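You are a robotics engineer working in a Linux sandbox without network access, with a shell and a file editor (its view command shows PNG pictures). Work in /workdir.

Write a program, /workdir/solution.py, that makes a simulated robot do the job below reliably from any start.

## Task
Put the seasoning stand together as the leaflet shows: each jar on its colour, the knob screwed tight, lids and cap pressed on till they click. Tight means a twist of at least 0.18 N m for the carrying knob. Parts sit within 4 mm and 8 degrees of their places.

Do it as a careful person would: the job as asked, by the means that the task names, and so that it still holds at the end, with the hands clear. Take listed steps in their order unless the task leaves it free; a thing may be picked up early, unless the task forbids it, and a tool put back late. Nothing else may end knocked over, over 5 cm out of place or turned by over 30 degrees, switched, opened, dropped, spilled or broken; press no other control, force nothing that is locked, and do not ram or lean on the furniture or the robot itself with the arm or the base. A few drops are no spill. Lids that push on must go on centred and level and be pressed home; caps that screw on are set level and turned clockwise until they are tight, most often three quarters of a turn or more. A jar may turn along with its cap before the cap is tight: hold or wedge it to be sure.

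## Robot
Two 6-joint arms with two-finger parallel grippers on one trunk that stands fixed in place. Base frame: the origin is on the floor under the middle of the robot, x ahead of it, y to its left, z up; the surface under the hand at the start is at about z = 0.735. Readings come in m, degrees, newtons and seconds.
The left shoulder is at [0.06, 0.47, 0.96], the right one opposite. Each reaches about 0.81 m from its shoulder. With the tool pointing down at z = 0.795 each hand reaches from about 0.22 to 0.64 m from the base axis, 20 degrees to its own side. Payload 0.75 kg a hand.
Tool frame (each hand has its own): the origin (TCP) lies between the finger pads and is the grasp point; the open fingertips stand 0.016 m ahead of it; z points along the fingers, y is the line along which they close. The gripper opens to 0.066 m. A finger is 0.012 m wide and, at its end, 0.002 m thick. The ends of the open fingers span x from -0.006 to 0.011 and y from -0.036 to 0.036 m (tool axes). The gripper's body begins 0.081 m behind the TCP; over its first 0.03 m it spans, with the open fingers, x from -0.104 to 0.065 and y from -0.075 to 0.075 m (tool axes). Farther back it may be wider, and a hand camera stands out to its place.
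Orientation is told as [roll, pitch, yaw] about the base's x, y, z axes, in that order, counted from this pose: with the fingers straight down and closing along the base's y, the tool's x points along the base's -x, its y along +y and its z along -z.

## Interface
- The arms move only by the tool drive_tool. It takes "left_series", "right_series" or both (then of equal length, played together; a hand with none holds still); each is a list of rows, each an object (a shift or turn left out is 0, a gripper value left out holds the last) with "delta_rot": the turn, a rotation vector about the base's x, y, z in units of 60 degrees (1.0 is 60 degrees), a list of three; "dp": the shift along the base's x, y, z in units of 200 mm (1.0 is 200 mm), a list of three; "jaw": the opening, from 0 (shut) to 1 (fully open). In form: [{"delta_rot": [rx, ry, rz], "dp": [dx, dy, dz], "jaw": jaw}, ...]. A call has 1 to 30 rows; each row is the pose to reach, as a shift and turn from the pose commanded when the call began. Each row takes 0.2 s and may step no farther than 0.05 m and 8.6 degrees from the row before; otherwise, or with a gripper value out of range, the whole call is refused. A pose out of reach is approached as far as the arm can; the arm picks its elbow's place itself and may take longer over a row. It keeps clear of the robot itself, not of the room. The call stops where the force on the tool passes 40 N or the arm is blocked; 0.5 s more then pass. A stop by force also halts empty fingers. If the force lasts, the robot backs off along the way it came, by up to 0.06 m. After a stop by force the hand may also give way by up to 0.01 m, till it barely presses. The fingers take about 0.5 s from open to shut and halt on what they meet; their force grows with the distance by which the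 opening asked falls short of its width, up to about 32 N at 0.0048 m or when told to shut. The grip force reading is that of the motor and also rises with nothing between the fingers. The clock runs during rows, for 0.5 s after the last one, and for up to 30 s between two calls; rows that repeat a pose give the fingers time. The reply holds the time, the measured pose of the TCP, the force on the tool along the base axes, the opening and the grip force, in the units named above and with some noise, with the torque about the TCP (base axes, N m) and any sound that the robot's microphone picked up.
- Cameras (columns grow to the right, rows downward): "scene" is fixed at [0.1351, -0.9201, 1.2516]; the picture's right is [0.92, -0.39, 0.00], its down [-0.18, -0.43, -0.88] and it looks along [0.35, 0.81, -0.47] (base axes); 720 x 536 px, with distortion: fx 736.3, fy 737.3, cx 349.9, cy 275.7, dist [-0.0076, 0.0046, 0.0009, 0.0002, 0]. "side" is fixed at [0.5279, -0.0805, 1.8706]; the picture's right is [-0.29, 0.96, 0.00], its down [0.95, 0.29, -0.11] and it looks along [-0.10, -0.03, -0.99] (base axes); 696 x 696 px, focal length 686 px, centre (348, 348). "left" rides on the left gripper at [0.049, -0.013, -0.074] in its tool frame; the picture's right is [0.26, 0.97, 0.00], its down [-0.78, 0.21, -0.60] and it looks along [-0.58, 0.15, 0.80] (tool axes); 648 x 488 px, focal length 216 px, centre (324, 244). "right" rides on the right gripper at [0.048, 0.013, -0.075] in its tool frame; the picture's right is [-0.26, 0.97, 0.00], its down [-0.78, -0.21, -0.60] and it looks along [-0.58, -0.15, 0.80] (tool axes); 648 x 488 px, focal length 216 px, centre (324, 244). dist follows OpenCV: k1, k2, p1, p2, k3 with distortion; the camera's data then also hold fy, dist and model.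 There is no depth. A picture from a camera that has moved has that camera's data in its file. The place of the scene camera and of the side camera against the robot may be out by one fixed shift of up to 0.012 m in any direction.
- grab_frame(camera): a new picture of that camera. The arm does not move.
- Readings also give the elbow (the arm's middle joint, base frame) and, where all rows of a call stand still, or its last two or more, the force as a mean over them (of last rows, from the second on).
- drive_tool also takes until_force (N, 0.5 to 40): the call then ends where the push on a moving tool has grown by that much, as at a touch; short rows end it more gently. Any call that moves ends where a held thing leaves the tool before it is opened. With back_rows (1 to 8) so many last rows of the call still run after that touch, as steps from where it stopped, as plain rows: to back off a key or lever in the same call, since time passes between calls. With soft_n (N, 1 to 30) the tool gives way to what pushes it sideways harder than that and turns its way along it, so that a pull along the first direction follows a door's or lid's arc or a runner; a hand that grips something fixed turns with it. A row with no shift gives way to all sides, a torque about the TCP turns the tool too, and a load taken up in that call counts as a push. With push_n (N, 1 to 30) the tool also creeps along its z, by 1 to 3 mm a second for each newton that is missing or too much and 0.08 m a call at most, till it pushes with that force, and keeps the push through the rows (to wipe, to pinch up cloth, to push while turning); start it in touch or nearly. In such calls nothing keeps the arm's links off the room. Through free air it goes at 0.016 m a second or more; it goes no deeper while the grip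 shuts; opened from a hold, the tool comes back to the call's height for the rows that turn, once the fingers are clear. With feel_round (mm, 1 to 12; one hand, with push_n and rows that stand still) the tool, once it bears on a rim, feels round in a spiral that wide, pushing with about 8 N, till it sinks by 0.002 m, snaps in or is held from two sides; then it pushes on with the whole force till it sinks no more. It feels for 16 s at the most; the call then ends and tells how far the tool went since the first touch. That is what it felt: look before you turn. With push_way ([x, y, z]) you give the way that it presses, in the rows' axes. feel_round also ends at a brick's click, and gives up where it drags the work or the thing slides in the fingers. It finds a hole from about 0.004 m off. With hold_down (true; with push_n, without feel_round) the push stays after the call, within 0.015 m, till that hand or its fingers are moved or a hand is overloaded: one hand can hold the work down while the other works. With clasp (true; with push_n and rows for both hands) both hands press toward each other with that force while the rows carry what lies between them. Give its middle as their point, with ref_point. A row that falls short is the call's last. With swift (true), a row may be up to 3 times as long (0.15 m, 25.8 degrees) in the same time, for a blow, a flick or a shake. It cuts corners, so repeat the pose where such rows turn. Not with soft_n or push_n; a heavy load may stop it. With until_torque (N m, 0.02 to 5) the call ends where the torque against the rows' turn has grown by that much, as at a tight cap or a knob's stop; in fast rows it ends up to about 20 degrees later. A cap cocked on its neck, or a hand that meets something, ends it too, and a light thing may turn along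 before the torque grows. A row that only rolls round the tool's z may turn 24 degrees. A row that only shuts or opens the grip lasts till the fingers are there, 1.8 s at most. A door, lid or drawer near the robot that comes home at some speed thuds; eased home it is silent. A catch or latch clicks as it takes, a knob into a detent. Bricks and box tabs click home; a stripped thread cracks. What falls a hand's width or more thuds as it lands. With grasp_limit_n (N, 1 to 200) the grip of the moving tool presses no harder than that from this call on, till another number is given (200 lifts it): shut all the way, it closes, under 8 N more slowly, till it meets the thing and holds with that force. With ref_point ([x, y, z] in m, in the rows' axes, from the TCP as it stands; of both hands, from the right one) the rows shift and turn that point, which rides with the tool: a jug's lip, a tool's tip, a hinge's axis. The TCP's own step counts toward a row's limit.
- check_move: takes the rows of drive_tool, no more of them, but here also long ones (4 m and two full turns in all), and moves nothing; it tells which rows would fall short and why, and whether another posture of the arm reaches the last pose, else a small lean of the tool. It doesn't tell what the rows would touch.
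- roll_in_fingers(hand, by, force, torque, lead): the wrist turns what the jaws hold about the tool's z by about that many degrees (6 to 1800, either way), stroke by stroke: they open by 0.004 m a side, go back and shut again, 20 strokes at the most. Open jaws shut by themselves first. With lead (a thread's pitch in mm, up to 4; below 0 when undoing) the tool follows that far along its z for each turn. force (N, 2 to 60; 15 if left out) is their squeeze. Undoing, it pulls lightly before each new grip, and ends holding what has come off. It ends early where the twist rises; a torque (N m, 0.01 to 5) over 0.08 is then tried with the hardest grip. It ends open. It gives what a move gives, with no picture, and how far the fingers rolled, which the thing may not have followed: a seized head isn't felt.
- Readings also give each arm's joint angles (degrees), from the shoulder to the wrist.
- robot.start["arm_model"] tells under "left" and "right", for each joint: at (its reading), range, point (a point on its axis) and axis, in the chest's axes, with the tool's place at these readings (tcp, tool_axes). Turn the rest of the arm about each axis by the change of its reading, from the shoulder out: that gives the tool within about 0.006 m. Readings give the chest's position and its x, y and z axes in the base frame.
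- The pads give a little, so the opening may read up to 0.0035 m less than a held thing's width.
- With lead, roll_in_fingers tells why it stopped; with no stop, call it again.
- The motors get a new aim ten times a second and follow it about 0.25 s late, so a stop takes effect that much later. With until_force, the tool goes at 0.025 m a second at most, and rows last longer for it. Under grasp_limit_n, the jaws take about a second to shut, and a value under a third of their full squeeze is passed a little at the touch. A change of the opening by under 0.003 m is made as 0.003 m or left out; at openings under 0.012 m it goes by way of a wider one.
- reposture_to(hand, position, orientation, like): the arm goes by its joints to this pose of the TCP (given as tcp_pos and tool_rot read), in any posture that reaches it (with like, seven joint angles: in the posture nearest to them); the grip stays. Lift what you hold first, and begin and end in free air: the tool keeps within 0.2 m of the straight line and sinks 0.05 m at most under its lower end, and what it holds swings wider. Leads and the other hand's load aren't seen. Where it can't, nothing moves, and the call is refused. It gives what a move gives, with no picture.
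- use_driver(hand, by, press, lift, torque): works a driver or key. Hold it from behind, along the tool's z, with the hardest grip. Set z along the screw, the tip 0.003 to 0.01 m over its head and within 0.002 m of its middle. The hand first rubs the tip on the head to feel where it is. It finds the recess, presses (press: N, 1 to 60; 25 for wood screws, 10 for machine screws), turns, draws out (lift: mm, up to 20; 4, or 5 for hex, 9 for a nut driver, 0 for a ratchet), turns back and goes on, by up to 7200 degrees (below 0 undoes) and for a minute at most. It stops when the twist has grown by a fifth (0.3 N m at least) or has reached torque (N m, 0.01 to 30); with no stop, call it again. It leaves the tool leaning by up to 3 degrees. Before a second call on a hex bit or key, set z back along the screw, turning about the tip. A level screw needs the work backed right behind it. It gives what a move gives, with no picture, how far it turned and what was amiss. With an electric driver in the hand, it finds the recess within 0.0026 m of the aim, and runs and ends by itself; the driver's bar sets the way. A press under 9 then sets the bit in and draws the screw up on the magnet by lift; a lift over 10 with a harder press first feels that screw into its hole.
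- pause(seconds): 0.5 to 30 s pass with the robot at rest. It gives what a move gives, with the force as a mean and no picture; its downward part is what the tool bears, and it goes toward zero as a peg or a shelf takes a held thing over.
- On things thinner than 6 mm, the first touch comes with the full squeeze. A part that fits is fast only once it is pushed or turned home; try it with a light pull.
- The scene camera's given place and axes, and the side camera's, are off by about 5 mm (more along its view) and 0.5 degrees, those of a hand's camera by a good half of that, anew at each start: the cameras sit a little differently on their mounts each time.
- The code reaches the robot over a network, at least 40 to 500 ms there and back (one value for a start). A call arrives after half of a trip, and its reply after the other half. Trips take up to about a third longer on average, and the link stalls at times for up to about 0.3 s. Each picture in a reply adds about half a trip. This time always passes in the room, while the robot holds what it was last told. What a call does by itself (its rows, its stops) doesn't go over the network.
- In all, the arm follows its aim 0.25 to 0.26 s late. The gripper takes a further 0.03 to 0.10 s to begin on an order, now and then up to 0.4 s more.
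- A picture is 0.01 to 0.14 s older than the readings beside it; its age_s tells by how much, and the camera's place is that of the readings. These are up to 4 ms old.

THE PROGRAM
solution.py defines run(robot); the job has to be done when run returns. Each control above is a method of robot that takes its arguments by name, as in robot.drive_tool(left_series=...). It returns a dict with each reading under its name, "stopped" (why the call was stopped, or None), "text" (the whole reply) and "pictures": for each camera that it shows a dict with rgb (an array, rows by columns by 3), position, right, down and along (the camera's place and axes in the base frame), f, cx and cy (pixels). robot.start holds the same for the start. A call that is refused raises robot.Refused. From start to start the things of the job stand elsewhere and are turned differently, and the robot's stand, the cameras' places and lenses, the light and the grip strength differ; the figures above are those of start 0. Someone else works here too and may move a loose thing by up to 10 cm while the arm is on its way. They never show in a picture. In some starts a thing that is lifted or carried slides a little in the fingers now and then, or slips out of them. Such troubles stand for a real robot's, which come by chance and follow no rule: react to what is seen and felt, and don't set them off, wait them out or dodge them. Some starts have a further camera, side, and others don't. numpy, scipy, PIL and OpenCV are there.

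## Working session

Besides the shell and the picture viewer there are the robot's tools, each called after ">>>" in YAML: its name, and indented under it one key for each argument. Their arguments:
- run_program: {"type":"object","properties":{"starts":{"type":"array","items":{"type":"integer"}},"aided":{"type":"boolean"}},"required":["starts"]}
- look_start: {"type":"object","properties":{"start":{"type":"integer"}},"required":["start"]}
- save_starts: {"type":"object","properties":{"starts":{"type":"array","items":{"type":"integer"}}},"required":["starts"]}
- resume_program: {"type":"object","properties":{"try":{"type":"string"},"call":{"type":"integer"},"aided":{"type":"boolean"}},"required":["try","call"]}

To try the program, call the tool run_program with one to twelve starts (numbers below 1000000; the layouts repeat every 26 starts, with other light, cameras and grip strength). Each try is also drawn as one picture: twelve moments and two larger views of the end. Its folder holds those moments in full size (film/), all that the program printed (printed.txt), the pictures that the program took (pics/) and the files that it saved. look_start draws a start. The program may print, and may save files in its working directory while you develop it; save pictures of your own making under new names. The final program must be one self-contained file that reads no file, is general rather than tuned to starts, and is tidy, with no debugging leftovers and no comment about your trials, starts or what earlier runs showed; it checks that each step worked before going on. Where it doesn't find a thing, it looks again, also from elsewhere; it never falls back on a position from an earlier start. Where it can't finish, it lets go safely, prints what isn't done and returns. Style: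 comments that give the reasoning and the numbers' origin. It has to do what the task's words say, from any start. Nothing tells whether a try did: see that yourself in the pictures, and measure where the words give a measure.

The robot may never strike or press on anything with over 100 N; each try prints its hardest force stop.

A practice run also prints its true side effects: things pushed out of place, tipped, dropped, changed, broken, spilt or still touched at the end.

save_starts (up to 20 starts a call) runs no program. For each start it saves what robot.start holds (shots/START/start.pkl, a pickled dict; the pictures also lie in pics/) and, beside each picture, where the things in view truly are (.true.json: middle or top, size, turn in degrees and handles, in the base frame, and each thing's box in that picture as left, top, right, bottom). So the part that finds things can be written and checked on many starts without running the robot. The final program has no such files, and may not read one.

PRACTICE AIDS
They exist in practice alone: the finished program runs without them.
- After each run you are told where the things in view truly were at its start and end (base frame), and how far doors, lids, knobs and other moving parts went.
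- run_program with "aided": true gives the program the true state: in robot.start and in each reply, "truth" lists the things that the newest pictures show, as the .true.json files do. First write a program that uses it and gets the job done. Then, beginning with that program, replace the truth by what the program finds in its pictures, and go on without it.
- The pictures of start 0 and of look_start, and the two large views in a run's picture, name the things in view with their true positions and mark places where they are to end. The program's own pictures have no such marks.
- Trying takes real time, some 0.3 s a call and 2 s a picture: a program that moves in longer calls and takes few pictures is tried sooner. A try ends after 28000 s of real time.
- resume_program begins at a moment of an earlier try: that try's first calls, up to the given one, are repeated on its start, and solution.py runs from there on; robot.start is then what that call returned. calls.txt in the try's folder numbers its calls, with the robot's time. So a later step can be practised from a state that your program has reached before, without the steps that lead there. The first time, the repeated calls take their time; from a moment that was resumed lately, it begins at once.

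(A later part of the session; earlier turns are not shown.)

```bash
cd /workdir && cat src/c_see.py src/d_arm.py
```

```text
# ---------------------------------------------------------------- fitting edges

class View:
    """A picture, with the pose of its camera (columns: right, down, along) as far as it is known."""

    def __init__(self, picture):
        rgb = np.ascontiguousarray(picture["rgb"])
        self.f, self.centre = picture["f"], np.array([picture["cx"], picture["cy"]]) - 0.5
        if "dist" in picture:
            lens, plain = (np.array([[self.f, 0, self.centre[0]], [0, fy, self.centre[1]], [0, 0, 1]])
                           for fy in (picture["fy"], self.f))
            rgb = cv2.undistort(rgb, lens, np.array(picture["dist"], float), None, plain)
        axes = np.array([picture["right"], picture["down"], picture["along"]], float).T
        self.pose = frame(Rotation.from_matrix(axes).as_matrix(), picture["position"])
        self.rgb, self.size = rgb, np.array(rgb.shape[1::-1])
        self.fingers = []

    @property
    @lru_cache(maxsize=1)  # big, and quickly made again
    def smooth(self):
        return cv2.GaussianBlur(self.rgb.astype(np.float32), (0, 0), 0.6)

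    @property
    def eye(self):
        return self.pose[:3, 3]

    def covers(self):
        """The fingers in front of a hand's camera."""
        return [(hull, self.pose @ pose) for hull, pose in self.fingers]

    def project(self, points):
        local = (points - self.eye) @ self.pose[:3, :3]
        return self.f * local[..., :2] / np.maximum(local[..., 2:], 1e-4) + self.centre

    def rays(self, pixels):
        flat = (np.asarray(pixels, float) - self.centre) / self.f
        return np.concatenate([flat, np.ones_like(flat[..., :1])], -1) @ self.pose[:3, :3].T

    def on_plane(self, pixels, height):
        rays = self.rays(pixels)
        return self.eye + rays * (height - self.eye[2]) / np.minimum(rays[..., 2:], -1e-6)

    def inside(self, pixels, margin=3):
        return np.all((pixels > margin) & (pixels < self.size - 1 - margin), axis=-1)

    def pick(self, image, pixels):
        """The image's value at the nearest pixels."""
        x, y = np.moveaxis((pixels + 0.5).clip(0, self.size - 1).astype(int), -1, 0)
        return image[y, x]

    @cached_property
    def edge_map(self):
        """For each pixel and each of 8 directions: how near an edge runs that way (%), less what is usual round there."""
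        gx, gy = (cv2.Sobel(self.smooth, cv2.CV_32F, *order, scale=1 / 8) for order in ((1, 0), (0, 1)))
        xx, xy, yy = (gx * gx).sum(2), (gx * gy).sum(2), (gy * gy).sum(2)
        across = np.arctan2(2 * xy, xx - yy) / 2
        strength = 1 - np.exp(-(xx + yy) / (0.07 * (cv2.blur(self.smooth.mean(2), (5, 5)) + 25)) ** 2)
        maps = [cv2.dilate(strength * np.sin(across - k * np.pi / 8) ** 8, np.ones((3, 3))) for k in range(8)]
        return np.dstack([np.int8(np.round(100 * cv2.GaussianBlur(m, (0, 0), 0.8) - 60 * cv2.GaussianBlur(m, (0, 0), 6)))
                          for m in maps])

    @cached_property
    def past_fingers(self):
        """Which pixels show the room and not the camera's own fingers."""
        pixels = np.moveaxis(np.mgrid[2:self.size[1]:4, 2:self.size[0]:4][::-1], 0, -1)
        behind = hidden(self.eye + self.rays(pixels).reshape(-1, 3), self.eye, self.covers(), 1.5 * MM)
        return cv2.resize(np.uint8(~behind).reshape(pixels.shape[:2]), tuple(self.size), interpolation=cv2.INTER_NEAREST) > 0

    def shows(self, pixels):
        return self.inside(pixels) & self.pick(self.past_fingers, pixels)

    def sample(self, image, pixels):
        pixels = pixels.astype(np.float32)
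        return cv2.remap(image, pixels[..., 0], pixels[..., 1], cv2.INTER_LINEAR, borderMode=cv2.BORDER_REPLICATE)


def hidden(points, eye, solids, skin):
    """Which points lie behind one of the solids, a list of (shape, pose), each grown by skin."""
    out = np.zeros(len(points), bool)
    for shape, pose in solids:
        back = inverse(pose)
        out |= shape.blocks(apply(back, points), apply(back, eye), skin)
    return out


def visible_edges(view, solids, covers, spacing=3.0, most=700):
    """Points and unit tangents on the edges of solids that the camera sees past the covers."""
    rows = []
    for shape, pose in solids:
        local = shape.edges(apply(inverse(pose), view.eye))
        rows.append(np.c_[apply(pose, local[:, :3]), local[:, 3:] @ pose[:3, :3].T])
    rows = np.vstack(rows)
    pixels = view.project(rows[:, :3])
    keep = view.inside(pixels)
    rows, pixels = rows[keep], pixels[keep]
    run = np.cumsum(np.linalg.norm(view.project(rows[:, :3] + rows[:, 3:]) - pixels, axis=1))
    if len(rows):
        rows = rows[np.diff(np.floor(run / max(spacing, run[-1] / (2 * most))), prepend=-1) > 0]
    rows = rows[~hidden(rows[:, :3], view.eye, solids, -0.3 * MM)]
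    rows = rows[~hidden(rows[:, :3], view.eye, covers, 1.0 * MM)]
    return rows[:, :3], unit(rows[:, 3:])


class Profiles:
    """How strongly the picture shows an edge at each offset across each expected edge point."""
    STEP = 0.5

    def __init__(self, view, points, tangents, pivot, reach):
        self.pixels = view.project(points)
        along = unit(view.project(points + 1e-4 * tangents) - self.pixels)
        self.normals = along[:, ::-1] * [1, -1]
        local = (points - view.eye) @ view.pose[:3, :3]
        pull = np.c_[self.normals, -(self.normals * local[:, :2]).sum(1) / local[:, 2]] * view.f / local[:, 2:]
        pull = pull @ view.pose[:3, :3].T
        self.rates = np.c_[pull, np.cross(points - pivot, pull)]  # pixels across the edge per unit of motion
        self.offsets = np.arange(-reach - 2, reach + 2.1, self.STEP)
        grid = self.pixels[:, None] + self.offsets[:, None] * self.normals[:, None]
        colour = sum(view.sample(view.smooth, grid + k * along[:, None]) for k in (-1.2, 0, 1.2)) / 3
        slope = ndimage.gaussian_filter1d(colour, 1.4, axis=1, order=1) / self.STEP
        # Contrast is judged against the local brightness, so that edges count alike in light and shade.
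        # Its peak is found without that division, which would pull it to the darker side.
        self.size = np.linalg.norm(slope, axis=2)
        level = ndimage.uniform_filter1d(colour.mean(2), 9, axis=1) + 25
        self.strength = 1 - np.exp(-(self.size / level / 0.055) ** 2)
        middle = self.size[:, 1:-1]
        self.peaks = np.pad((middle >= self.size[:, :-2]) & (middle > self.size[:, 2:]), ((0, 0), (1, 1)))
        bend = np.minimum(self.size[:, :-2] - 2 * middle + self.size[:, 2:], -1e-9)
        fine = np.pad(((self.size[:, :-2] - self.size[:, 2:]) / (2 * bend)).clip(-1, 1), ((0, 0), (1, 1)))
        self.places = self.offsets + fine * self.STEP

    def table(self, blur):
        """Closeness to a strong edge for every offset."""
        ticks = self.peaks * self.strength
        width = int(3 * blur / self.STEP)
        fall = -0.5 * (np.arange(-width, width + 1) * self.STEP / blur) ** 2
        return np.exp(ndimage.grey_dilation(np.log(ticks + 1e-3), structure=fall[None], mode="constant", cval=-7))

    def search(self, mean, cov, scatter, rng, tries=600):
        """The motion that lays most points on edges: random tries, narrowed round the best ones."""
        weight = np.linalg.inv(cov + 1e-14 * np.eye(6))
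        base = np.arange(len(self.rates))[:, None] * len(self.offsets)
        best = np.zeros((1, 6))
        for _ in range(7):
            sigma = np.sqrt(np.median(np.einsum("ij,jk,ik->i", self.rates, scatter, self.rates)))
            table = self.table(np.clip(0.35 * sigma, 0.8, 4)).ravel()
            steps = best[rng.integers(len(best), size=tries)]
            steps = np.vstack([best, steps + rng.multivariate_normal(np.zeros(6), scatter, tries, method="eigh")])
            index = ((self.rates @ steps.T - self.offsets[0]) / self.STEP + 0.5).astype(int)
            score = table[base + index.clip(0, len(self.offsets) - 1)].sum(0)
            score -= 0.004 * len(base) * np.einsum("ij,jk,ik->i", steps - mean, weight, steps - mean)
            best = steps[np.argsort(-score)[:12]]
            scatter = 0.3 * scatter + 0.15 * np.cov(best.T)
            if sigma < 0.8:
                break
        return best[0]

    def solve(self, step, mean, cov):
        """Robust least squares on the nearest edges; gives the motion, the edges' weight and pull, and matches."""
        weight = np.linalg.inv(cov + 1e-14 * np.eye(6))
        rows = np.arange(len(self.rates))
        for width in (1.6, 1.2, 0.9, 0.7, 0.7, 0.7):
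            miss = self.places - (self.rates @ step)[:, None]
            liking = self.peaks * self.strength * np.exp(-0.5 * (miss / (1.4 * width)) ** 2)
            pick = liking.argmax(1)
            match = liking[rows, pick]
            # Neighbouring points share their errors, so each counts as if it were good to 1 px only.
            normal, pull = (self.rates.T * match) @ self.rates, self.rates.T @ (match * self.places[rows, pick])
            step = np.linalg.solve(normal + weight, pull + weight @ mean)
        return step, normal, pull - normal @ mean, match


# A fit: the motion, what the edges alone say of it (as a weight and a weighted value), the share of
# the edge points that found an edge, and their number.
Fit = namedtuple("Fit", "motion weight pull share count")


def fit(view, solids, covers, cov, pivot, rng):
    """The rigid motion (about pivot, with prior cov) that lays the solids' edges on the picture's."""
    motion, wide = np.eye(4), cov
    for lap in range(5):
        points, tangents = visible_edges(view, [(s, motion @ p) for s, p in solids], covers)
        if len(points) < 8:
            return Fit(np.eye(4), np.zeros((6, 6)), np.zeros(6), 0.0, 0)
        here = apply(motion, pivot)
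        mean = np.r_[pivot - here, -turn_of(motion[:3, :3])]
        rates = Profiles(view, points, tangents, here, 0).rates
        sigma = np.sqrt(np.percentile(np.einsum("ij,jk,ik->i", rates, wide, rates), 80))
        profiles = Profiles(view, points, tangents, here, np.clip(3 * sigma, 3, 45).round())
        step = profiles.search(mean, cov, wide, rng) if sigma > 1 else np.zeros(6)
        step, weight, pull, match = profiles.solve(step, mean, cov)
        motion, wide = nudge(step, here) @ motion, wide / 16
        if sigma < 1 and np.abs(rates @ step).mean() < 1:
            break
    return Fit(motion, weight, pull, match.mean(), len(match))


# ---------------------------------------------------------------- the arms
# Link lengths follow from robot.start["arm_model"]. Joint angles are counted alike for both arms:
# the tool's axes are Rz(q1) Ry(q2 + q3) Rz(q4) Ry(q5) Rz(q6).

SHOULDERS = {"left": np.array([0.06, 0.47, 0.96]), "right": np.array([0.06, -0.47, 0.96])}
UPPER_ARM, CRANK, FOREARM, HAND = 0.30594, np.arctan2(0.06, 0.3), 0.3, 0.1997
# Inside the joints' ranges, short of the straight elbow and the straight wrist, where small
# shifts of the tool take large turns of the joints.
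LOWEST = np.array([-150, -95, 20, -82, 7, -162]) * DEG
HIGHEST = np.array([150, 69, 148, 82, 121, 162]) * DEG
# A joint that sticks breaks away only for a step of this size; sliding, it lands about this far off.
LEAST_STEP = np.array([0.18, 0.12, 0.2, 0.1, 0.1, 0.15]) * DEG
LANDING = np.array([0.09, 0.15, 0.2, 0.0, 0.0, 0.0]) * DEG
GIVE = 1 / np.array([120, 245, 280, 57, 100, 15])  # how far each joint yields, in rad per N m
FINGERS_DOWN = np.diag([-1.0, 1, -1])
FULLY_OPEN = 0.066


def links(side, q):
    """The tool's pose, and a point on each joint's axis and its direction; q may be a stack."""
    waist = rot_z(q[..., 0])
    fore = waist @ rot_y(q[..., 1] + q[..., 2])
    rolled = fore @ rot_z(q[..., 3])
    tool = rolled @ rot_y(q[..., 4]) @ rot_z(q[..., 5])
    elbow = SHOULDERS[side] + UPPER_ARM * (waist @ rot_y(q[..., 1] + CRANK))[..., 2]
    wrist, shoulder = elbow + FOREARM * fore[..., 2], SHOULDERS[side] + 0 * elbow
    return (frame(tool, wrist + HAND * tool[..., 2]), np.stack([shoulder, shoulder, elbow, wrist, wrist, wrist], -2),
            np.stack([waist[..., 2], waist[..., 1], waist[..., 1], fore[..., 2], rolled[..., 1], tool[..., 2]], -2))


def forward(side, q):
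    return links(side, q)[0]


def jacobian(side, q):
    tool, points, axes = links(side, q)
    return np.c_[np.cross(axes, tool[:3, 3] - points), axes].T


def backward(side, poses):
    """The joint angles (elbow up) for a pose or a stack of them; the elbow is straight where it is too far."""
    way = poses[..., :3, 3] - HAND * poses[..., :3, 2] - SHOULDERS[side]
    cosine = (((way ** 2).sum(-1) - UPPER_ARM ** 2 - FOREARM ** 2) / (2 * UPPER_ARM * FOREARM)).clip(-1, 1)
    bend, waist = np.arccos(cosine), np.arctan2(way[..., 1], way[..., 0])
    lean = (np.arctan2(np.hypot(way[..., 0], way[..., 1]), way[..., 2])
            - np.arctan2(FOREARM * np.sin(bend), UPPER_ARM + FOREARM * cosine))
    m = np.swapaxes(rot_z(waist) @ rot_y(lean + bend), -1, -2) @ poses[..., :3, :3]
    return np.stack([waist, lean - CRANK, bend + CRANK, np.arctan2(m[..., 1, 2], m[..., 0, 2]),
                     np.arccos(m[..., 2, 2].clip(-1, 1)), np.arctan2(m[..., 2, 1], -m[..., 2, 0])], -1)


def leeway(q):
    """How far the joint nearest to its limit is from it."""
    return np.minimum(q - LOWEST, HIGHEST - q).min(-1)


def off_trunk(side, q):
    """How far the hand stays from the trunk's top front edge, which the robot won't let it touch."""
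    balls = np.vstack([BODY, [(0, y, z, 22) for y in (-40, 40) for z in (-15, -55)]]) * MM
    beyond = apply(forward(side, q), balls[:, :3])[..., ::2] - [0.175, 0.825]
    return (np.linalg.norm(beyond.clip(0), axis=-1) + beyond.max(-1).clip(None, 0) - balls[:, 3]).min(-1)


def pointing(position, bearing, tilt, roll=0.0):
    """A tool pose with the fingers tilted from straight down toward a bearing."""
    return frame(rot_z(bearing) @ rot_y(np.pi - tilt) @ rot_z(roll), position)


class Drive:
    """The pose that an arm is commanded to, and how far its joints stay behind that (a Kalman filter).

    Rows count from the commanded pose, which the readings don't tell. So that is estimated too, along
    with the load, each joint's sag per metre of lever, a remainder, and its friction as a multiple of the usual.
    """
    POSE, LOAD, REST = slice(0, 6), 6, np.arange(13, 19)

    def __init__(self, side, q):
        self.side = side
        self.state = np.r_[np.zeros(7), np.array([0, 2.5, 1.5, 0.3, 0.8, 0]) * DEG, np.zeros(6), np.ones(6)]
        self.cov = np.diag(np.r_[np.zeros(7), [0.7 * DEG] * 6, [0.15 * DEG] * 6, [0.2] * 6] ** 2)
        self.restart(q)

    def slack(self, q):
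        """How far friction makes a sliding joint trail its aim as a rule; at the shoulder it grows with the reach."""
        reach = np.linalg.norm((forward(self.side, q)[:3, 3] - SHOULDERS[self.side])[:2])
        return np.array([0.26, 0.1 + 1.4 * reach, 0.38, 0.05, 0.07, 0.19]) * DEG

    def rates(self, q, ways):
        lever = jacobian(self.side, q)[2]
        return np.c_[np.zeros((6, 6)), GIVE * lever, np.diag(lever), np.eye(6), np.diag(ways * self.slack(q))]

    def lead(self, q, ways=0):
        """How far ahead to aim joints that slide these ways (+1, -1, or 0 to stay)."""
        return self.rates(q, ways) @ self.state

    def by_pose(self, q):
        """How the joints turn for a shift along the base's axes and a turn about the tool's."""
        axes = np.eye(6)
        axes[3:, 3:] = forward(self.side, q)[:3, :3]
        return np.linalg.solve(jacobian(self.side, q), axes)

    def restart(self, q):
        """After a stop the robot holds on where it is, with an aim anywhere within the joints' play."""
        self.pose = forward(self.side, q + self.lead(q))
        root = np.linalg.inv(self.by_pose(q)) * np.array([0.5, 0.8, 0.6, 1.2, 0.8, 1.2]) * DEG
        self.cov[self.POSE], self.cov[:, self.POSE] = 0, 0
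        self.cov[self.POSE, self.POSE] = root @ root.T

    def weigh(self, newtons):
        self.cov[self.LOAD], self.cov[:, self.LOAD] = 0, 0
        self.state[self.LOAD], self.cov[self.LOAD, self.LOAD] = newtons, newtons ** 2

    def learn(self, q, moved, ways):
        """Take in where the joints landed in free air. One that stuck has more friction than it was given."""
        slid = np.abs(moved) > 0.07 * DEG
        ways = np.where(slid & ((ways == 0) | (np.abs(moved).max() < 2 * DEG)), np.sign(moved), ways)
        self.cov[self.REST, self.REST] += (0.005 * np.linalg.norm(moved) + 0.02 * DEG) ** 2
        rates = self.rates(q, ways)
        surprise = backward(self.side, self.pose) - q + 0.15 * DEG * ways * ~slid * (LANDING > 0) - rates @ self.state
        rates[:, self.POSE] = -self.by_pose(q)
        link = self.cov @ rates.T
        scatter = rates @ link + np.diag((0.2 * DEG + (ways == 0) * self.slack(q)) ** 2)
        if surprise @ np.linalg.solve(scatter, surprise) > 50:  # something is in the way
            self.cov[self.POSE, self.POSE] += spread(1 * MM, 0.3 * DEG)
            return
        gain = link @ np.linalg.inv(scatter)
        step = gain @ surprise
        self.cov = self.cov - gain @ link.T
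        self.cov = (self.cov + self.cov.T) / 2
        self.pose = frame(self.pose[:3, :3] @ turn(step[3:6]), self.pose[:3, 3] + step[:3])
        self.state[6:] += step[6:]


class Arm:
    """One arm: its readings, its aim, and how its true pose differs from the readings."""
    # The errors: joint offsets, joint gains, sag of three joints, a part that changes with the
    # posture, the shoulder's shift and turn, and the tool's shift.
    DOUBT = np.r_[[3.5 * DEG] * 6, [0.012] * 6, [0.7 * DEG] * 3, [0.25 * DEG] * 6, [4 * MM] * 3, [0.4 * DEG] * 3,
                  [2 * MM] * 3]
    LOCAL = slice(15, 21)

    def __init__(self, robot, side):
        self.robot, self.side = robot, side
        self.errors, self.clicks = np.zeros(len(self.DOUBT)), 0
        self.read(robot.start)
        self.drive, self.opening, self.held, self.looked_from = Drive(side, self.q), FULLY_OPEN, None, self.q

    def read(self, reply):
        side = self.side
        rot = Rotation.from_euler("xyz", reply[side + "_tool_rot"], degrees=True).as_matrix() @ FINGERS_DOWN
        q = np.array(reply[side + "_joint angles"])[[0, 1, 3, 4, 5, 6]] * DEG
        self.q = q * [-1, 1, 1, -1, 1, -1] if side == "left" else q
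        self.refine(frame(rot, reply[side + "_tcp_pos"]), 0.06 * DEG)
        self.width, self.force = reply[side + "_gripper_width"], np.array(reply[side + "_wrist_force"])
        self.reply = reply
        self.clicks += any(sound in str(reply.get("heard")) for sound in ("snap", "click"))

    def refine(self, pose, turn_doubt):
        """Joint readings are good to 0.05 degrees only; the tool's pose, good to 0.15 mm, sharpens them."""
        rates = jacobian(self.side, self.q) * 0.05 * DEG
        gain = rates.T @ np.linalg.inv(rates @ rates.T + spread(0.15 * MM, turn_doubt))
        self.q = self.q + 0.05 * DEG * gain @ difference(pose, forward(self.side, self.q))

    @staticmethod
    def joint_terms(q):
        """How each of the first 21 errors turns each joint."""
        terms, joints = np.zeros(q.shape + (21,)), np.arange(6)
        terms[..., joints, joints] = terms[..., joints, joints + 15] = 1
        terms[..., joints, joints + 6] = q - [0, 0.4, 1, 0, 1.2, 0]
        terms[..., [1, 2, 4], [12, 13, 14]] = np.sin(np.cumsum(q[..., [1, 2, 4]], -1) + [CRANK, 0, 0])
        return terms

    def true_pose(self, q=None):
        q = self.q if q is None else q
        return (nudge(self.errors[21:27], SHOULDERS[self.side])
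                @ forward(self.side, q + self.joint_terms(q) @ self.errors[:21]) @ shift(*self.errors[27:]))

    def true_rates(self, pivot):
        """How each error shifts and turns the tool, told about a pivot."""
        terms, pose = self.joint_terms(self.q), self.true_pose()
        by_joints = jacobian(self.side, self.q + terms @ self.errors[:21]) @ terms
        return np.c_[carry(pose[:3, 3], pivot) @ by_joints, carry(SHOULDERS[self.side], pivot),
                     np.vstack([pose[:3, :3], np.zeros((3, 3))])]

    def joints_for(self, poses):
        """The readings at which the tool truly has a pose, or each of a stack of poses."""
        q = backward(self.side, inverse(nudge(self.errors[21:27], SHOULDERS[self.side])) @ poses
                     @ shift(*-self.errors[27:]))
        read = q
        for _ in range(3):
            read = q - self.joint_terms(read) @ self.errors[:21]
        return read

    def send(self, aims, **options):
        """Send the motors through a list of poses. Gives why the robot stopped, or None."""
        poses = [self.drive.pose]
        for aim in aims:  # a row may be 50 mm and 8.6 degrees long
            start, step = poses[-1], difference(aim, poses[-1])
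            count = int(max(np.linalg.norm(step[:3]) / (48 * MM), np.linalg.norm(step[3:]) / (8.3 * DEG))) + 1
            poses += [nudge(step * k / count, start[:3, 3]) @ start for k in range(1, count + 1)]
        for first in range(0, len(poses) - 1, 30):
            part = poses[first + 1:first + 31]
            steps = [difference(pose, poses[first]) for pose in part]
            rows = [{"dp": (step[:3] / 0.2).tolist(), "delta_rot": (step[3:] / (60 * DEG)).tolist(),
                     "jaw": float(self.opening / FULLY_OPEN)} for step in steps]
            self.read(self.robot.drive_tool(**{self.side + "_series": rows}, **options))
            self.drive.pose = part[-1]
            if self.reply["stopped"] or "out of reach" in self.reply["text"]:
                self.drive.restart(self.q)
                return self.reply["stopped"] or "out of reach"
        return None

    def follow(self, path, touching=False, **options):
        """Take the joints through a list of postures, each aimed ahead by its sag and, if it is to move, its friction."""
        was, turned_at, ways, aims = self.q, self.q, np.zeros(6), []
        for q in path:
            gone = q - turned_at
            fresh = (np.abs(gone) > 0.6 * LEAST_STEP) | (gone * ways > 0)
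            ways, turned_at = np.where(fresh, np.sign(gone), ways), np.where(fresh, q, turned_at)
            aims.append(turned_at + self.drive.lead(q, ways))
        stopped = self.send(forward(self.side, np.array(aims)), **options)
        if not stopped and not touching:
            self.drive.learn(self.q, self.q - was, ways)
        return stopped

    def yielding(self, q, point, force):
        """How far past a posture the joints have to aim to bring a force to bear at a point of the tool frame.

        Simply aiming the tool deeper would push sideways too, for the arm is much softer in some directions.
        """
        tool = forward(self.side, q)
        return GIVE * ((carry(tool[:3, 3], apply(tool, point)) @ jacobian(self.side, q))[:3].T @ force)

    def push(self, q, point, force, rows=3):
        past = self.yielding(q, point, force)
        aim = q + self.drive.lead(q, np.tanh(past / (0.2 * DEG))) + past
        return self.send(forward(self.side, np.linspace(backward(self.side, self.drive.pose), aim, rows + 1)[1:]))

    def grip(self, opening, **options):
        self.opening = float(np.clip(opening, 0, FULLY_OPEN))
        return self.send([self.drive.pose] * 2, **options)
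```

```bash
cd /workdir && cat src/e_world.py src/f_plan.py
```

```text
# ---------------------------------------------------------------- what the robot knows

class Thing:
    """A part. Its pose is told in the base frame, or in the tool frame while a hand holds it."""

    def __init__(self, name, kind, slot):
        self.name, self.kind, self.slot = name, kind, slot
        self.place, self.holder, self.mouths = None, None, ()
        self.fast, self.alarms = False, 0  # clicked home or screwed tight; how often it seemed to have been moved

    @property
    def pose(self):
        return self.holder.true_pose() @ self.place if self.holder else self.place

    @property
    def middle(self):
        return apply(self.pose, self.kind.middle)

    def seen(self):
        pose = self.pose
        return [(shape, pose) for shape in self.kind.seen]


class World:
    """One Kalman filter over both arms' errors and every part's pose, fed by the hand cameras.

    A part's error is a shift of its middle and a turn, along its own axes.
    """

    def __init__(self, robot):
        self.robot, self.rng = robot, np.random.default_rng(0)
        self.arms = [Arm(robot, side) for side in ("left", "right")]
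        self.left, self.right = self.arms
        size = len(Arm.DOUBT)
        self.left.slot, self.right.slot = np.arange(size), np.arange(size) + size
        self.cov, self.things = np.diag(np.tile(Arm.DOUBT ** 2, 2)), []
        self.bench, self.base, self.plate = self.add("bench", BENCH), self.add("base", BASE), self.add("plate", PLATE)
        self.stand = [self.base]  # what has been put together so far
        for arm in self.arms:
            self.seat_camera(arm, View(robot.start["pictures"][arm.side]))

    def add(self, name, kind):
        self.things.append(Thing(name, kind, np.arange(6) + len(self.cov)))
        self.cov = np.pad(self.cov, (0, 6))
        return self.things[-1]

    def other(self, arm):
        return self.left if arm is self.right else self.right

    def known(self):
        return [thing for thing in self.things if thing.place is not None]

    def seat_camera(self, arm, view):
        """The camera sits a few mm off its given place on the hand; the fingers in its picture tell where."""
        view.pose = arm.given_mount = inverse(forward(arm.side, arm.q)) @ view.pose
        fingers = [(finger_edges(arm.width), np.eye(4))]
        for shifts in (3.5 * MM, 1 * MM):
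            found = fit(view, fingers, [], spread(shifts, 0.2 * DEG), view.eye, self.rng)
            view.pose = inverse(found.motion) @ view.pose
        arm.mount = view.pose

    def tie(self, thing, rates):
        """Let a part's error be this mix of all errors, told about its middle along the base's axes."""
        rows = np.kron(np.eye(2), thing.pose[:3, :3]).T @ rates
        self.cov[thing.slot] = rows @ self.cov
        self.cov[:, thing.slot] = self.cov @ rows.T

    def put(self, thing, pose, cov, on=None):
        """Start afresh with a pose, known against the bench or another part to within cov."""
        thing.holder, thing.place = None, pose
        self.tie(thing, self.rates(on or self.bench, thing.middle))
        self.doubt(thing, cov)

    def hand_over(self, thing, pose, arm):
        """From now on a part rides with an arm."""
        rates = self.rates(thing, thing.middle)
        rates[:, arm.slot] -= arm.true_rates(thing.middle)
        thing.holder, thing.place = arm, inverse(arm.true_pose()) @ pose
        self.tie(thing, rates)

    def doubt(self, thing, cov):
        axes = np.kron(np.eye(2), thing.pose[:3, :3])
        self.cov[np.ix_(thing.slot, thing.slot)] += axes.T @ cov @ axes

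    def jostle(self, amount, angle=None):
        """The base lies loose on the mat: a touch may have slid or turned it, with all that is on it."""
        common = np.zeros((len(self.cov), 6))
        for thing in self.stand:
            common[thing.slot] = np.linalg.inv(self.rates(thing, self.base.middle)[:, thing.slot])
        self.cov += common @ spread([amount, amount, 0], [0, 0, angle or amount / 0.1]) @ common.T

    def loosen(self, thing, amount):
        """Allow for a part having moved by about so much, in the ways that it can."""
        if thing.holder:  # it swings most easily about the line along which the fingers close
            tool = thing.holder.true_pose()
            rates = carry(apply(tool, GRIP_POINT), thing.middle)
            cov = spread([amount, amount / 3, amount], np.array([1, 3, 1]) * DEG * amount / MM, tool[:3, :3])
            self.doubt(thing, rates @ cov @ rates.T)
        elif thing is self.base:
            self.jostle(amount)
        elif thing is self.plate:
            self.doubt(thing, spread(np.array([1, 1, 0.3]) * amount, np.array([0.1, 0.1, 0.5]) * DEG * amount / MM))
        else:
            self.doubt(thing, spread(amount, 1.3 * DEG * amount / MM))

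    def rates(self, thing, pivot):
        """How the errors shift and turn a part about a pivot."""
        rates = np.zeros((6, len(self.cov)))
        rates[:, thing.slot] = carry(thing.middle, pivot) @ np.kron(np.eye(2), thing.pose[:3, :3])
        if thing.holder:
            rates[:, thing.holder.slot] = thing.holder.true_rates(pivot)
        return rates

    def update(self, rates, weight, pull):
        """Take in a measurement of rates @ errors, given as its weight and its weighted value."""
        link = self.cov @ rates.T
        damp = np.linalg.inv(np.eye(len(weight)) + weight @ rates @ link)
        step = link @ damp @ pull
        self.cov = self.cov - link @ damp @ weight @ link.T
        self.cov = (self.cov + self.cov.T) / 2
        for arm in self.arms:
            arm.errors = arm.errors + step[arm.slot]
        for thing in self.known():
            motion = nudge(step[thing.slot], thing.kind.middle)
            thing.place, axes = thing.place @ motion, np.kron(np.eye(2), motion[:3, :3])
            self.cov[thing.slot] = axes.T @ self.cov[thing.slot]  # the errors are told along the part's new axes
            self.cov[:, thing.slot] = self.cov[:, thing.slot] @ axes

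    def age(self, arm):
        """The part of the joints' errors that goes with the posture fades as the arm moves on."""
        kept = np.exp(-0.5 * (np.linalg.norm(arm.q - arm.looked_from) / (20 * DEG)) ** 2) * 0.99
        local = arm.slot[Arm.LOCAL]
        self.cov[local] *= kept
        self.cov[:, local] *= kept
        self.cov[local, local] += (1 - kept ** 2) * Arm.DOUBT[Arm.LOCAL] ** 2
        arm.errors[Arm.LOCAL] *= kept
        arm.looked_from = arm.q

    def picture(self, arm):
        view = View(self.robot.grab_frame(camera=arm.side)["pictures"][arm.side])
        arm.refine(view.pose @ inverse(arm.given_mount), 0.02 * DEG)
        self.age(arm)
        view.arm, view.pose = arm, arm.true_pose() @ arm.mount
        view.fingers = [(hull, inverse(arm.mount)) for hull in finger_hulls(arm.width)]
        return view

    def covers(self, view, thing, along=()):
        """The camera's own fingers and the other parts, as far as they may stand in front of a part."""
        found = view.covers()
        way = thing.middle - view.eye
        for other in self.known():
            to = other.middle - view.eye
            aside = np.linalg.norm(to - way * np.clip(to @ way / (way @ way), 0, 1))
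            if other is not thing and other not in along and aside < other.kind.reach + thing.kind.reach:
                found += other.seen()
        return found

    def against(self, view, thing, pivot):
        """How the errors move a part against a camera."""
        rates = self.rates(thing, pivot)
        rates[:, view.arm.slot] -= view.arm.true_rates(pivot)
        return rates

    def accept(self, view, found, rates, floor):
        """Take in a fit; however many edges it rests on, it counts as no surer than floor."""
        soften = np.linalg.inv(np.eye(6) + found.weight @ floor)
        self.update(rates, soften @ found.weight, soften @ found.pull)
        view.pose = view.arm.true_pose() @ view.arm.mount

    def measure(self, view, thing, bold=True, along=()):
        """Fit the edges of a part, and of those that go along with it, and take the fit in if half of them are there.

        It may have slid, been pushed or been moved. So wider fits are tried too, and win if they are clearly better.
        """
        pivot = view.eye if thing is self.bench else thing.middle
        rates, covers = self.against(view, thing, pivot), self.covers(view, thing, along)
        solids = [solid for part in (thing, *along) for solid in part.seen()]
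        floor = spread(0.7 * MM if along else 0.15 * MM, 0.3 * DEG if along or thing not in self.things[:3] else 0.08 * DEG)
        before, options = self.cov, []
        for amount, price in ((0, 0), (2 * MM, 0.06), (6 * MM, 0.13)):
            self.cov = before.copy()
            self.loosen(thing, amount)
            found = fit(view, solids, covers, 1.5 * rates @ self.cov @ rates.T + floor, pivot, self.rng)
            options.append((found.share - price, amount, found, self.cov))
            if not bold or found.count < 25 or max(options)[0] > 0.8 - 2 * price:
                break
        worth, amount, found, cov = max(options)
        self.cov = cov if worth >= 0.5 else before
        if worth >= 0.5:
            self.accept(view, found, rates, floor)
        return found._replace(share=worth)

    def find_camera(self, view, marks):
        """A camera that may be degrees off would lock on to wrong edges of a single thing: fit all the marks as one."""
        rates, floor = self.against(view, self.bench, view.eye), spread(2 * MM, 0.4 * DEG)
        cov = 1.5 * rates @ self.cov @ rates.T
        if np.trace(cov[3:, 3:]) < (1.5 * DEG) ** 2:
            return True
        solids = [solid for thing in marks for solid in thing.seen()]
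        found = max((fit(view, solids, view.covers(), cov + floor, view.eye, self.rng) for _ in range(8)),
                    key=lambda found: found.share)
        if found.share > 0.65:
            self.accept(view, found, rates, floor)
        return found.share > 0.65

    def look(self, arm, *things):
        """Take a picture, place the camera by the big flat things, and measure these parts. Gives the picture.

        Once the plate is on, too little shows of the base to tell how far it has slid. So the stand is fitted whole first.
        """
        view = self.picture(arm)
        marks = [thing for thing in (self.base, self.plate, self.bench) if not thing.holder]
        view.placed, view.fits = self.find_camera(view, marks), {}
        if self.plate in self.stand and view.placed:
            along = [part for part in self.stand[1:] if part.kind is not SPOON]
            view.fits[self.base] = self.measure(view, self.base, self.base in things, along)
        for thing in dict.fromkeys([*(marks if view.placed else ()), *things]):
            view.fits.setdefault(thing, self.measure(view, thing, thing in things and thing not in view.fits))
        return view


# ---------------------------------------------------------------- keeping clear and choosing grips

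FAR = 30 * MM  # clearances are told up to this
OVER_ALL = MAT_TOP + 100 * MM  # higher than any loose part, wherever someone may have put it


def distance_to(kind, pose, points):
    """How far points are from a part."""
    local, found = apply(inverse(pose), points), np.full(len(points), 1.0)
    for shape, (low, high) in zip(kind.solid, kind.boxes):
        near = np.flatnonzero(((local > low - 2 * FAR) & (local < high + 2 * FAR)).all(1))
        if len(near):
            found[near] = np.minimum(found[near], shape.distance(local[near]))
    return found


def clearance(world, poses, balls, skip=()):
    """For each of a stack of poses, how far the balls that ride with it stay from the table and the parts."""
    points = apply(poses, balls[:, :3])
    flat = points.reshape(-1, 3)
    found = flat[:, 2] - TABLE_TOP
    low, high = flat.min(0) - 2 * FAR, flat.max(0) + 2 * FAR
    for thing in world.known():
        middle = thing.middle
        if thing not in skip and np.linalg.norm(middle - middle.clip(low, high)) < thing.kind.reach:
            found = np.minimum(found, distance_to(thing.kind, thing.pose, flat))
    return np.minimum((found.reshape(points.shape[:-1]) - balls[:, 3]).min(-1), FAR)


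def load_balls(thing, place):
    points = apply(place, thing.kind.skin)
    return np.c_[points, np.zeros(len(points))]


def timed(side, corners, pace=30 * MM):
    """Rows along straight stretches between postures, starting and ending gently."""
    fine = np.vstack([np.linspace(a, b, 25)[:-1] for a, b in zip(corners, corners[1:])] + [corners[-1]])
    poses = forward(side, fine)
    turns = Rotation.from_matrix(poses[1:, :3, :3] @ np.swapaxes(poses[:-1, :3, :3], 1, 2)).magnitude()
    # A row may turn by 8.6 degrees; 6.5 leaves room for the lead that friction takes.
    steps = np.maximum(np.linalg.norm(np.diff(poses[:, :3, 3], axis=0), axis=1) / pace, turns / (6.5 * DEG))
    run = np.r_[0, np.cumsum(steps + 1e-9)]
    count = int(np.ceil(run[-1] + 1.2))
    speeds = np.minimum(np.minimum(np.arange(count), np.arange(count)[::-1]) * 0.6 + 0.4, 1)
    marks = np.cumsum(speeds) / speeds.sum() * run[-1]
    return np.array([np.interp(marks, run, joint) for joint in fine.T]).T


def raised(arm, q, height):
    """A posture swung up about the shoulder till the tool is at that height; it never runs out of reach."""
    q = q.copy()
    for _ in range(3):
        position = arm.true_pose(q)[:3, 3]
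        swung = max(height - position[2], 0) / np.linalg.norm((position - SHOULDERS[arm.side])[:2])
        q[1] -= swung
        q[4] = min(q[4] + swung * np.cos(q[3]), HIGHEST[4])
    return q


def route(world, arm, goal):
    """The corners of the lowest way to a posture that keeps the hand and its load clear of everything."""
    balls = hand_balls(max(arm.width, arm.opening))
    if arm.held:
        balls = np.vstack([balls, load_balls(arm.held, arm.held.place)])
    ends = arm.true_pose(np.array([arm.q, goal]))
    tight, options, lowest = clearance(world, ends, balls, [arm.held]), [], ends[:, 2, 3].min()
    if np.linalg.norm(ends[0, :2, 3] - ends[1, :2, 3]) > 60 * MM:
        lowest = max(lowest, OVER_ALL + (ends[:, None, 2, 3] - apply(ends, balls[:, :3])[..., 2] + balls[:, 3]).max())
    for rise in np.array([0, 15, 40, 70, 100, 140, 180]) * MM:
        corners = [arm.q, *(raised(arm, q, lowest + rise) for q in (arm.q, goal)), goal]
        path = timed(arm.side, corners, 12 * MM)
        poses = arm.true_pose(path)
        # The arm trails its aim by up to 15 mm on the way; near the ends it is slow and may come nearer.
        wanted = np.minimum(20 * MM, (tight + 0.25 * np.linalg.norm(poses[:, None, :3, 3] - ends[:, :3, 3], axis=2)).min(1))
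        short = (wanted - np.minimum(clearance(world, poses, balls, [arm.held]), off_trunk(arm.side, path) + 5 * MM)).max()
        if short < 1.5 * MM:
            return corners
        options.append((short, rise, corners))
    return min(options, key=lambda option: option[:2])[2]


def travel(world, arm, pose):
    """Go to a true pose through free air."""
    return arm.follow(timed(arm.side, route(world, arm, arm.joints_for(pose))))


def glide(arm, *corners, pace=8 * MM, **options):
    """Go through true poses in straight lines."""
    poses = [arm.true_pose()]
    for corner in corners:
        start, step = poses[-1], difference(corner, poses[-1])
        count = int(max(np.linalg.norm(step[:3]) / pace, np.linalg.norm(step[3:]) / (4 * DEG))) + 1
        poses += [nudge(step * k / count, start[:3, 3]) @ start for k in range(1, count + 1)]
    return arm.follow(arm.joints_for(np.array(poses[1:])), **options)


def miss_at(arm, pose, point):
    """How a point of the tool frame, and the tool's axes, are off from where a true pose would have them."""
    now = arm.true_pose()
    return np.r_[apply(pose, point) - apply(now, point), difference(pose, now)[3:]]


def inch(arm, pose, point, within, pace=6 * MM, **options):
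    """One small move that brings a point of the tool frame to its place, as near as friction lets it.

    The three big joints move in jumps, so they stay put where the wrist can make up for them.
    """
    scale, now = np.r_[np.ones(3) * within, [1.0 * DEG] * 3], arm.true_pose()
    miss = miss_at(arm, pose, point) / scale
    rates = carry(now[:3, 3], apply(now, point)) @ jacobian(arm.side, arm.q) / scale[:, None]
    choices = []
    for used in itertools.product((0, 1), repeat=3):
        free = np.r_[used, 1, 1, 1]
        step = np.linalg.lstsq(rates * free, miss, rcond=1e-6)[0] * free
        if (np.abs(step) >= LEAST_STEP * free)[:3].all():
            choices.append((((miss - rates @ step) ** 2).sum() + ((rates * LANDING * free) ** 2).sum(), used, step))
    step = min(choices)[2]
    step = step * min(1, 10 * DEG / (np.abs(step).max() + 1e-9))  # the rates hold for small steps only
    if leeway(arm.q + step) < min(leeway(arm.q), -4 * DEG):
        return "out of reach"
    count = int(max(np.linalg.norm(miss[:3] * scale[:3]) / pace, np.abs(step).max() / (3 * DEG))) + 1
    return arm.follow([arm.q + step * k / count for k in range(1, count + 1)], **options)


def settle(arm, pose, point=GRIP_POINT, within=1.2 * MM, tries=6, **options):
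    """Creep up on a pose till a point of the tool frame is within so much (x, y, z) of its place."""
    for left in range(tries, -1, -1):
        miss = miss_at(arm, pose, point)
        if (np.abs(miss[:3]) < within).all() and np.linalg.norm(miss[3:]) < 1.6 * DEG:
            return True
        if not left or inch(arm, pose, point, within, **options):
            return False
```

```bash
cd /workdir && cat src/g_grip.py
```

```text
# ---------------------------------------------------------------- choosing grips
# Neither arm reaches everything, and parts may lie on their side. So a part may have to be set down
# on the way, and taken again differently or by the other hand.

# The tool's pose in the part's frame, the width between the fingers, and what speaks against it.
Grip = namedtuple("Grip", "pose width cost")
HOVER = 10 * MM
NO_WAY = 100  # the cost of what can't be done; it grows on with how much is missing


class Mouth(namedtuple("Mouth", "on point play")):
    """An opening on a thing that a part's foot has to find, and the play round the foot in it (mm)."""

    @property
    def place(self):
        return apply(self.on.pose, np.array(self.point) * MM)


class Spot:
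    """A pose on another thing, the mouths that a part's foot passes on its way there, and how far it may fall."""

    def __init__(self, on, offset, mouths=(), fall=0.0):
        self.on, self.offset, self.mouths, self.fall = on, offset, mouths, fall

    @property
    def seat(self):
        return self.on.pose @ self.offset

    @property
    def pose(self):
        return shift(0, 0, self.fall) @ self.seat

    @property
    def lift(self):
        """How far the part has to rise to be free."""
        return max([mouth.place[2] - self.pose[2, 3] for mouth in self.mouths] + [15 * MM]) + HOVER

    @property
    def snaps(self):
        return self.on.kind in (JAR, POT)

    def distance(self, thing):
        return np.linalg.norm(thing.pose[:3, 3] - self.seat[:3, 3])

    def holds(self, thing):
        """Whether a part is fast here, or sits here with a little to spare of the 4 mm and 8 degrees allowed."""
        if thing.fast or self.snaps:
            return thing.fast
        axes = (0, 2) if thing.kind in (PLATE, SPOON) else (2,)  # a round part may be spun any way
        return self.distance(thing) < 3.8 * MM and all(angle_between(thing.pose[:3, k], self.seat[:3, k]) < 6.5 * DEG for k in axes)


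def stand_off(tools, share=1.0):
    """The way from a grip to where the hand is free: half of it back along the fingers, half straight up."""
    return shift(0, 0, max(share - 0.5, 0) * 50 * MM) @ tools @ shift(0, 0, -min(share, 0.5) * 46 * MM)


def grips_of(kind, places, pitches=(*range(-70, -40, 4), *range(-35, 36, 7), *range(42, 71, 4))):
    """Grips at (point, bearing of the pitch, width, cost), at each pitch at which the hand clears the part."""
    found = []
    for point, bearing, width, cost in places:
        for pitch in pitches:
            pose = pointing(np.array(point) * MM, bearing * DEG, pitch * DEG) @ shift(*-GRIP_POINT)
            balls = hand_balls((width + 6) * MM)
            if all((distance_to(kind, np.eye(4), apply(stand_off(pose, share), balls[:, :3])) - balls[:, 3]).min() > 0.5 * MM
                   for share in (0, 0.75)):
                # A camera that looks down a tall part's axis sees neither its foot nor how it leans.
                aside = np.linalg.norm(apply(pose, [49 * MM, 0, -74 * MM])[:2]) / MM
                blind = kind.height / (20 * MM) * np.exp(-(aside / (width / 2 + 8)) ** 6)
                found.append(Grip(pose, width * MM, cost + blind + (pitch / 90) ** 2))
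    return found


def on_axis(*places):
    return [((0, 0, height), 0, width, cost) for height, width, cost in places]


ACROSS = (-114, -102, -90, -78, 78, 90, 102, 114)  # pitches that can't stand a lying part up, but can lay it elsewhere
GRIPS = {
    SPACER: grips_of(SPACER, on_axis((19, 22, 0))) + grips_of(SPACER, on_axis((15, 22, 0)), ACROSS),
    KNOB: grips_of(KNOB, on_axis((79, 33.6, 0), (50, 15.6, 0.2)), range(-110, 111, 10)),
    JAR: grips_of(JAR, on_axis((58, 50, 0), (42, 50, 0.1), (65, 50, 0.3))) + grips_of(JAR, on_axis((33, 50, 0)), ACROSS),
    LID: grips_of(LID, on_axis((19.5, 14.2, 0))),
    POT: grips_of(POT, on_axis((55, 25.5, 0), (61, 25.5, 0.3), (66, 23, 1.5))) + grips_of(POT, on_axis((35, 25.5, 0)), ACROSS),
    CAP: grips_of(CAP, on_axis((12.5, 30, 0))) + grips_of(CAP, on_axis((9, 30, 0)), ACROSS),
    # A spoon is taken under its bowl, which passes edge-on between the fingers, or a little askew. If it has fallen, its
    # bowl lies flat; then it is taken farther from the bowl, and above its axis so that the fingertips clear the table.
    SPOON: grips_of(SPOON, [((0, 0, 63), bearing + skew, 12, abs(skew) / 30) for bearing in (90, 270)
                            for skew in (-15, 0, 15)], range(-27, 55, 9))
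    + [grip for bearing, way in ((0, 1), (180, -1))
       for grip in grips_of(SPOON, [((-4.5, 0, z), bearing, 12, 2) for z in (40, 55)], way * np.arange(38, 63, 6))],
    # The plate is taken between a jar's hole and its end: from that far out it can be turned finely on the stud.
    # If it has fallen flat on the mat, only the very fingertips can take it.
    PLATE: grips_of(PLATE, [((x, y, z), bearing, 42.5, cost) for x in (-35, 35) for y in (-103.7, 103.7)
                            for bearing in (0, 180) for z, cost in ((4, 0), (8, 5))], range(-45, 46, 5)),
}


def spins_of(kind, count=24):
    """The ways in which a part can be spun about its axis and be the same."""
    return frame(rot_z(np.arange(1 if kind in (PLATE, SPOON) else count) * 2 * np.pi / count))


def squared(kind, pose):
    """A round part's pose, spun about its axis so that one of its grips closes level."""
    if kind in (PLATE, SPOON):
        return pose
    axis = pose[:3, 2]
    across = unit(np.cross(axis, UP if abs(axis[2]) < 0.995 else [1, 0, 0]))
    return frame(np.array([np.cross(across, axis), across, axis]).T, pose[:3, 3])


def posture_costs(arm, tools, lift):
    """What speaks against the arm taking each pose, lifting from it and backing off."""
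    q = arm.joints_for(np.stack([tools, shift(0, 0, lift) @ tools, stand_off(tools, 0.5)]))
    room = np.minimum(leeway(q).min(0), (off_trunk(arm.side, q[0]) - 15 * MM) * DEG / (3 * MM))
    bend = (q[..., 2] - CRANK).min(0).clip(DEG)
    tilt = np.arccos(-tools[..., 2, 2].clip(-1, 1))
    # A nearly straight elbow or wrist magnifies the motors' tremor.
    cost = ((tilt / (60 * DEG)) ** 2 + (22 * DEG / bend) ** 2 + (9 * DEG / q[..., 4].min(0).clip(DEG)) ** 2
            + 0.3 * (q[0, ..., 5] / (90 * DEG)) ** 2 + 0.3 * (q[0, ..., 3] / (45 * DEG)) ** 2
            + 1.5 * np.exp(-room.clip(0) / (4 * DEG)))
    return np.where(room > 0, cost, NO_WAY - 10 * room / DEG)


def crowding(world, thing, tools, width, spot):
    """What the neighbours have against each tool pose, and the opening that suits it best."""
    stations = np.stack([stand_off(tools, share) for share in (0, 0.25, 0.5, 1)], 1)
    lifted = frame(pos=np.outer([0.4, 1], [0, 0, spot.lift])) @ tools[:, None]
    loaded = clearance(world, lifted, hand_balls(width), [thing]).min(1)
    costs, openings = [], np.minimum(width + np.array([16, 9]) * MM, FULLY_OPEN)
    for opening, narrow in zip(openings, (0, 0.25)):
        room = np.minimum(clearance(world, stations, hand_balls(opening), [thing]).min(1), loaded)
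        costs.append(np.where(room > 1 * MM, narrow + (4.5 * MM / room.clip(1 * MM)) ** 2, NO_WAY - 10 * room / MM))
    return np.min(costs, 0), openings[np.argmin(costs, 0)]


def best_hold(world, thing, arm, grip, spot, spins=24):
    """The cost of a grip at a spot, with the tool's pose in the part's frame and the opening."""
    poses = spins_of(thing.kind, spins) @ grip.pose
    costs = posture_costs(arm, spot.pose @ poses, spot.lift)
    order, best = np.argsort(costs), (np.inf, poses[0], FULLY_OPEN)
    for batch in np.split(order, [3, 9, 24]):
        if len(batch) and costs[batch[0]] < best[0] - 0.2:
            more, openings = crowding(world, thing, spot.pose @ poses[batch], grip.width, spot)
            k = np.argmin(costs[batch] + more)
            best = min(best, (costs[batch[k]] + more[k], poses[batch[k]], openings[k]), key=lambda hold: hold[0])
    return best


def plan_move(world, thing, goal, barred=(), limit=0.8 * NO_WAY):
    """The cheapest chain of up to three moves to the goal, at a cost within the limit; grips that have failed are dearer.

    Gives the first move (arm, grip, opening, where to) and the chain's cost. The neighbours are costly to
    check, so that is done only for the chain that seems best, till the best is one that has been checked.
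    """
    choices = [(arm, grip) for arm in world.arms for grip in GRIPS[thing.kind]]
    tools = spins_of(thing.kind) @ np.array([grip.pose for grip in GRIPS[thing.kind]])[:, None]
    own = np.array([grip.cost + 1.5 + 3 * barred.count((arm, id(grip))) for arm, grip in choices])
    spots, holds = [Spot(thing, inverse(thing.pose) @ squared(thing.kind, thing.pose), thing.mouths), goal], {}
    costs = np.zeros((0, len(choices)))
    for lap in range(2):
        costs = np.vstack([costs] + [np.concatenate([posture_costs(arm, spot.pose @ tools, spot.lift).min(1)
                                                     for arm in world.arms]) for spot in spots[len(costs):]])
        while True:
            edges = (costs[:, None] + costs[None] + own).min(2)
            np.fill_diagonal(edges, 0)
            chains = edges[0][:, None] + edges + edges[:, 1]
            a, b = np.unravel_index(chains.argmin(), chains.shape)
            chain = list(dict.fromkeys([0, a, b, 1]))
            moves = [(i, j, np.argmin(costs[i] + costs[j] + own)) for i, j in zip(chain, chain[1:])]
            unchecked = [(k, g) for i, j, g in moves for k in (i, j) if (k, g) not in holds]
            if not unchecked or chains[a, b] > limit:
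                break
            for k, g in unchecked:
                holds[k, g] = best_hold(world, thing, *choices[g], spots[k])
                costs[k, g] = holds[k, g][0]
        if chains[a, b] < 4.5 or lap:
            break
        spots += stop_overs(world, thing, thing.pose[2, 2] < 0.5)
    if chains[a, b] > limit:
        return Move(*[None] * 5, 2 * NO_WAY)
    (_, j, g), (arm, grip) = moves[0], choices[moves[0][2]]
    return Move(arm, grip, inverse(thing.pose) @ spots[0].pose @ holds[0, g][1], holds[0, g][2], spots[j], chains[a, b])


Move = namedtuple("Move", "arm grip tool opening to cost")


def stand_hole(world, at, plays):
    """A place in the stand: through the plate, into the base."""
    return Spot(world.base, shift(*np.r_[at, FLOOR] * MM),
                (Mouth(world.plate, (*at, 5), plays[0]), Mouth(world.base, (*at, BASE_TOP), plays[1])), 3 * MM)


def collar(world, at, spin=np.eye(4)):
    return Spot(world.bench, shift(*np.r_[at, 0] * MM) @ spin, (Mouth(world.bench, (*at, 15.5), 1.0),), 3 * MM)


def spoon_rests(world, thing):
    """A spoon can't stand by itself. On its way it stays in an empty collar, or in the pot's hole.

    There it leans on the rim, toward the robot: by 8.6 mm of play over 44.5 mm of height, 11 degrees.
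    """
    leaning, spins = frame(rot_y(-10.5 * DEG), np.r_[POT_HOLE, FLOOR + 1] * MM), spins_of(POT)
    spots = [Spot(world.base, leaning @ spin, (Mouth(world.plate, (*POT_HOLE, 5), 3),), 1 * MM) for spin in spins]
    spots += [collar(world, at, spin) for at in COLLARS for spin in spins]
    taken = np.array([other.pose[:2, 3] for other in world.known() if other is not thing])
    return [spot for spot in spots if np.linalg.norm(taken - spot.pose[:2, 3], axis=1).min() > 20 * MM]


def parking_spots(world, thing, rots):
    """Free places on the bare table between the robot and the mat, for a part turned in any of these ways."""
    found, others = [], [other for other in world.known() if other is not thing]
    for x, y, rot in itertools.product((0.29, 0.335), np.arange(-0.24, 0.25, 0.06), rots):
        points = apply(frame(rot), thing.kind.skin - thing.kind.middle)
        pose = frame(rot, [x, y, TABLE_TOP - points[:, 2].min()]) @ shift(*-thing.kind.middle)
        if min(distance_to(other.kind, other.pose, apply(pose, thing.kind.skin)).min() for other in others) > 20 * MM:
            found.append(Spot(world.bench, inverse(world.bench.pose) @ squared(thing.kind, pose)))
    return found


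def stop_overs(world, thing, lying):
    """Where a part can be set down on its way: upright, or, if it may lie, also on its side and turned any way."""
    if thing is world.plate:
        return [Spot(world.bench, shift(*np.array(RAILS) * MM))]
    spots = spoon_rests(world, thing) if thing.kind is SPOON else parking_spots(world, thing, [np.eye(3)])
    if lying:
        spots += parking_spots(world, thing, rot_z(np.arange(0, 360, 45) * DEG) @ rot_y(np.pi / 2))
    return spots
```

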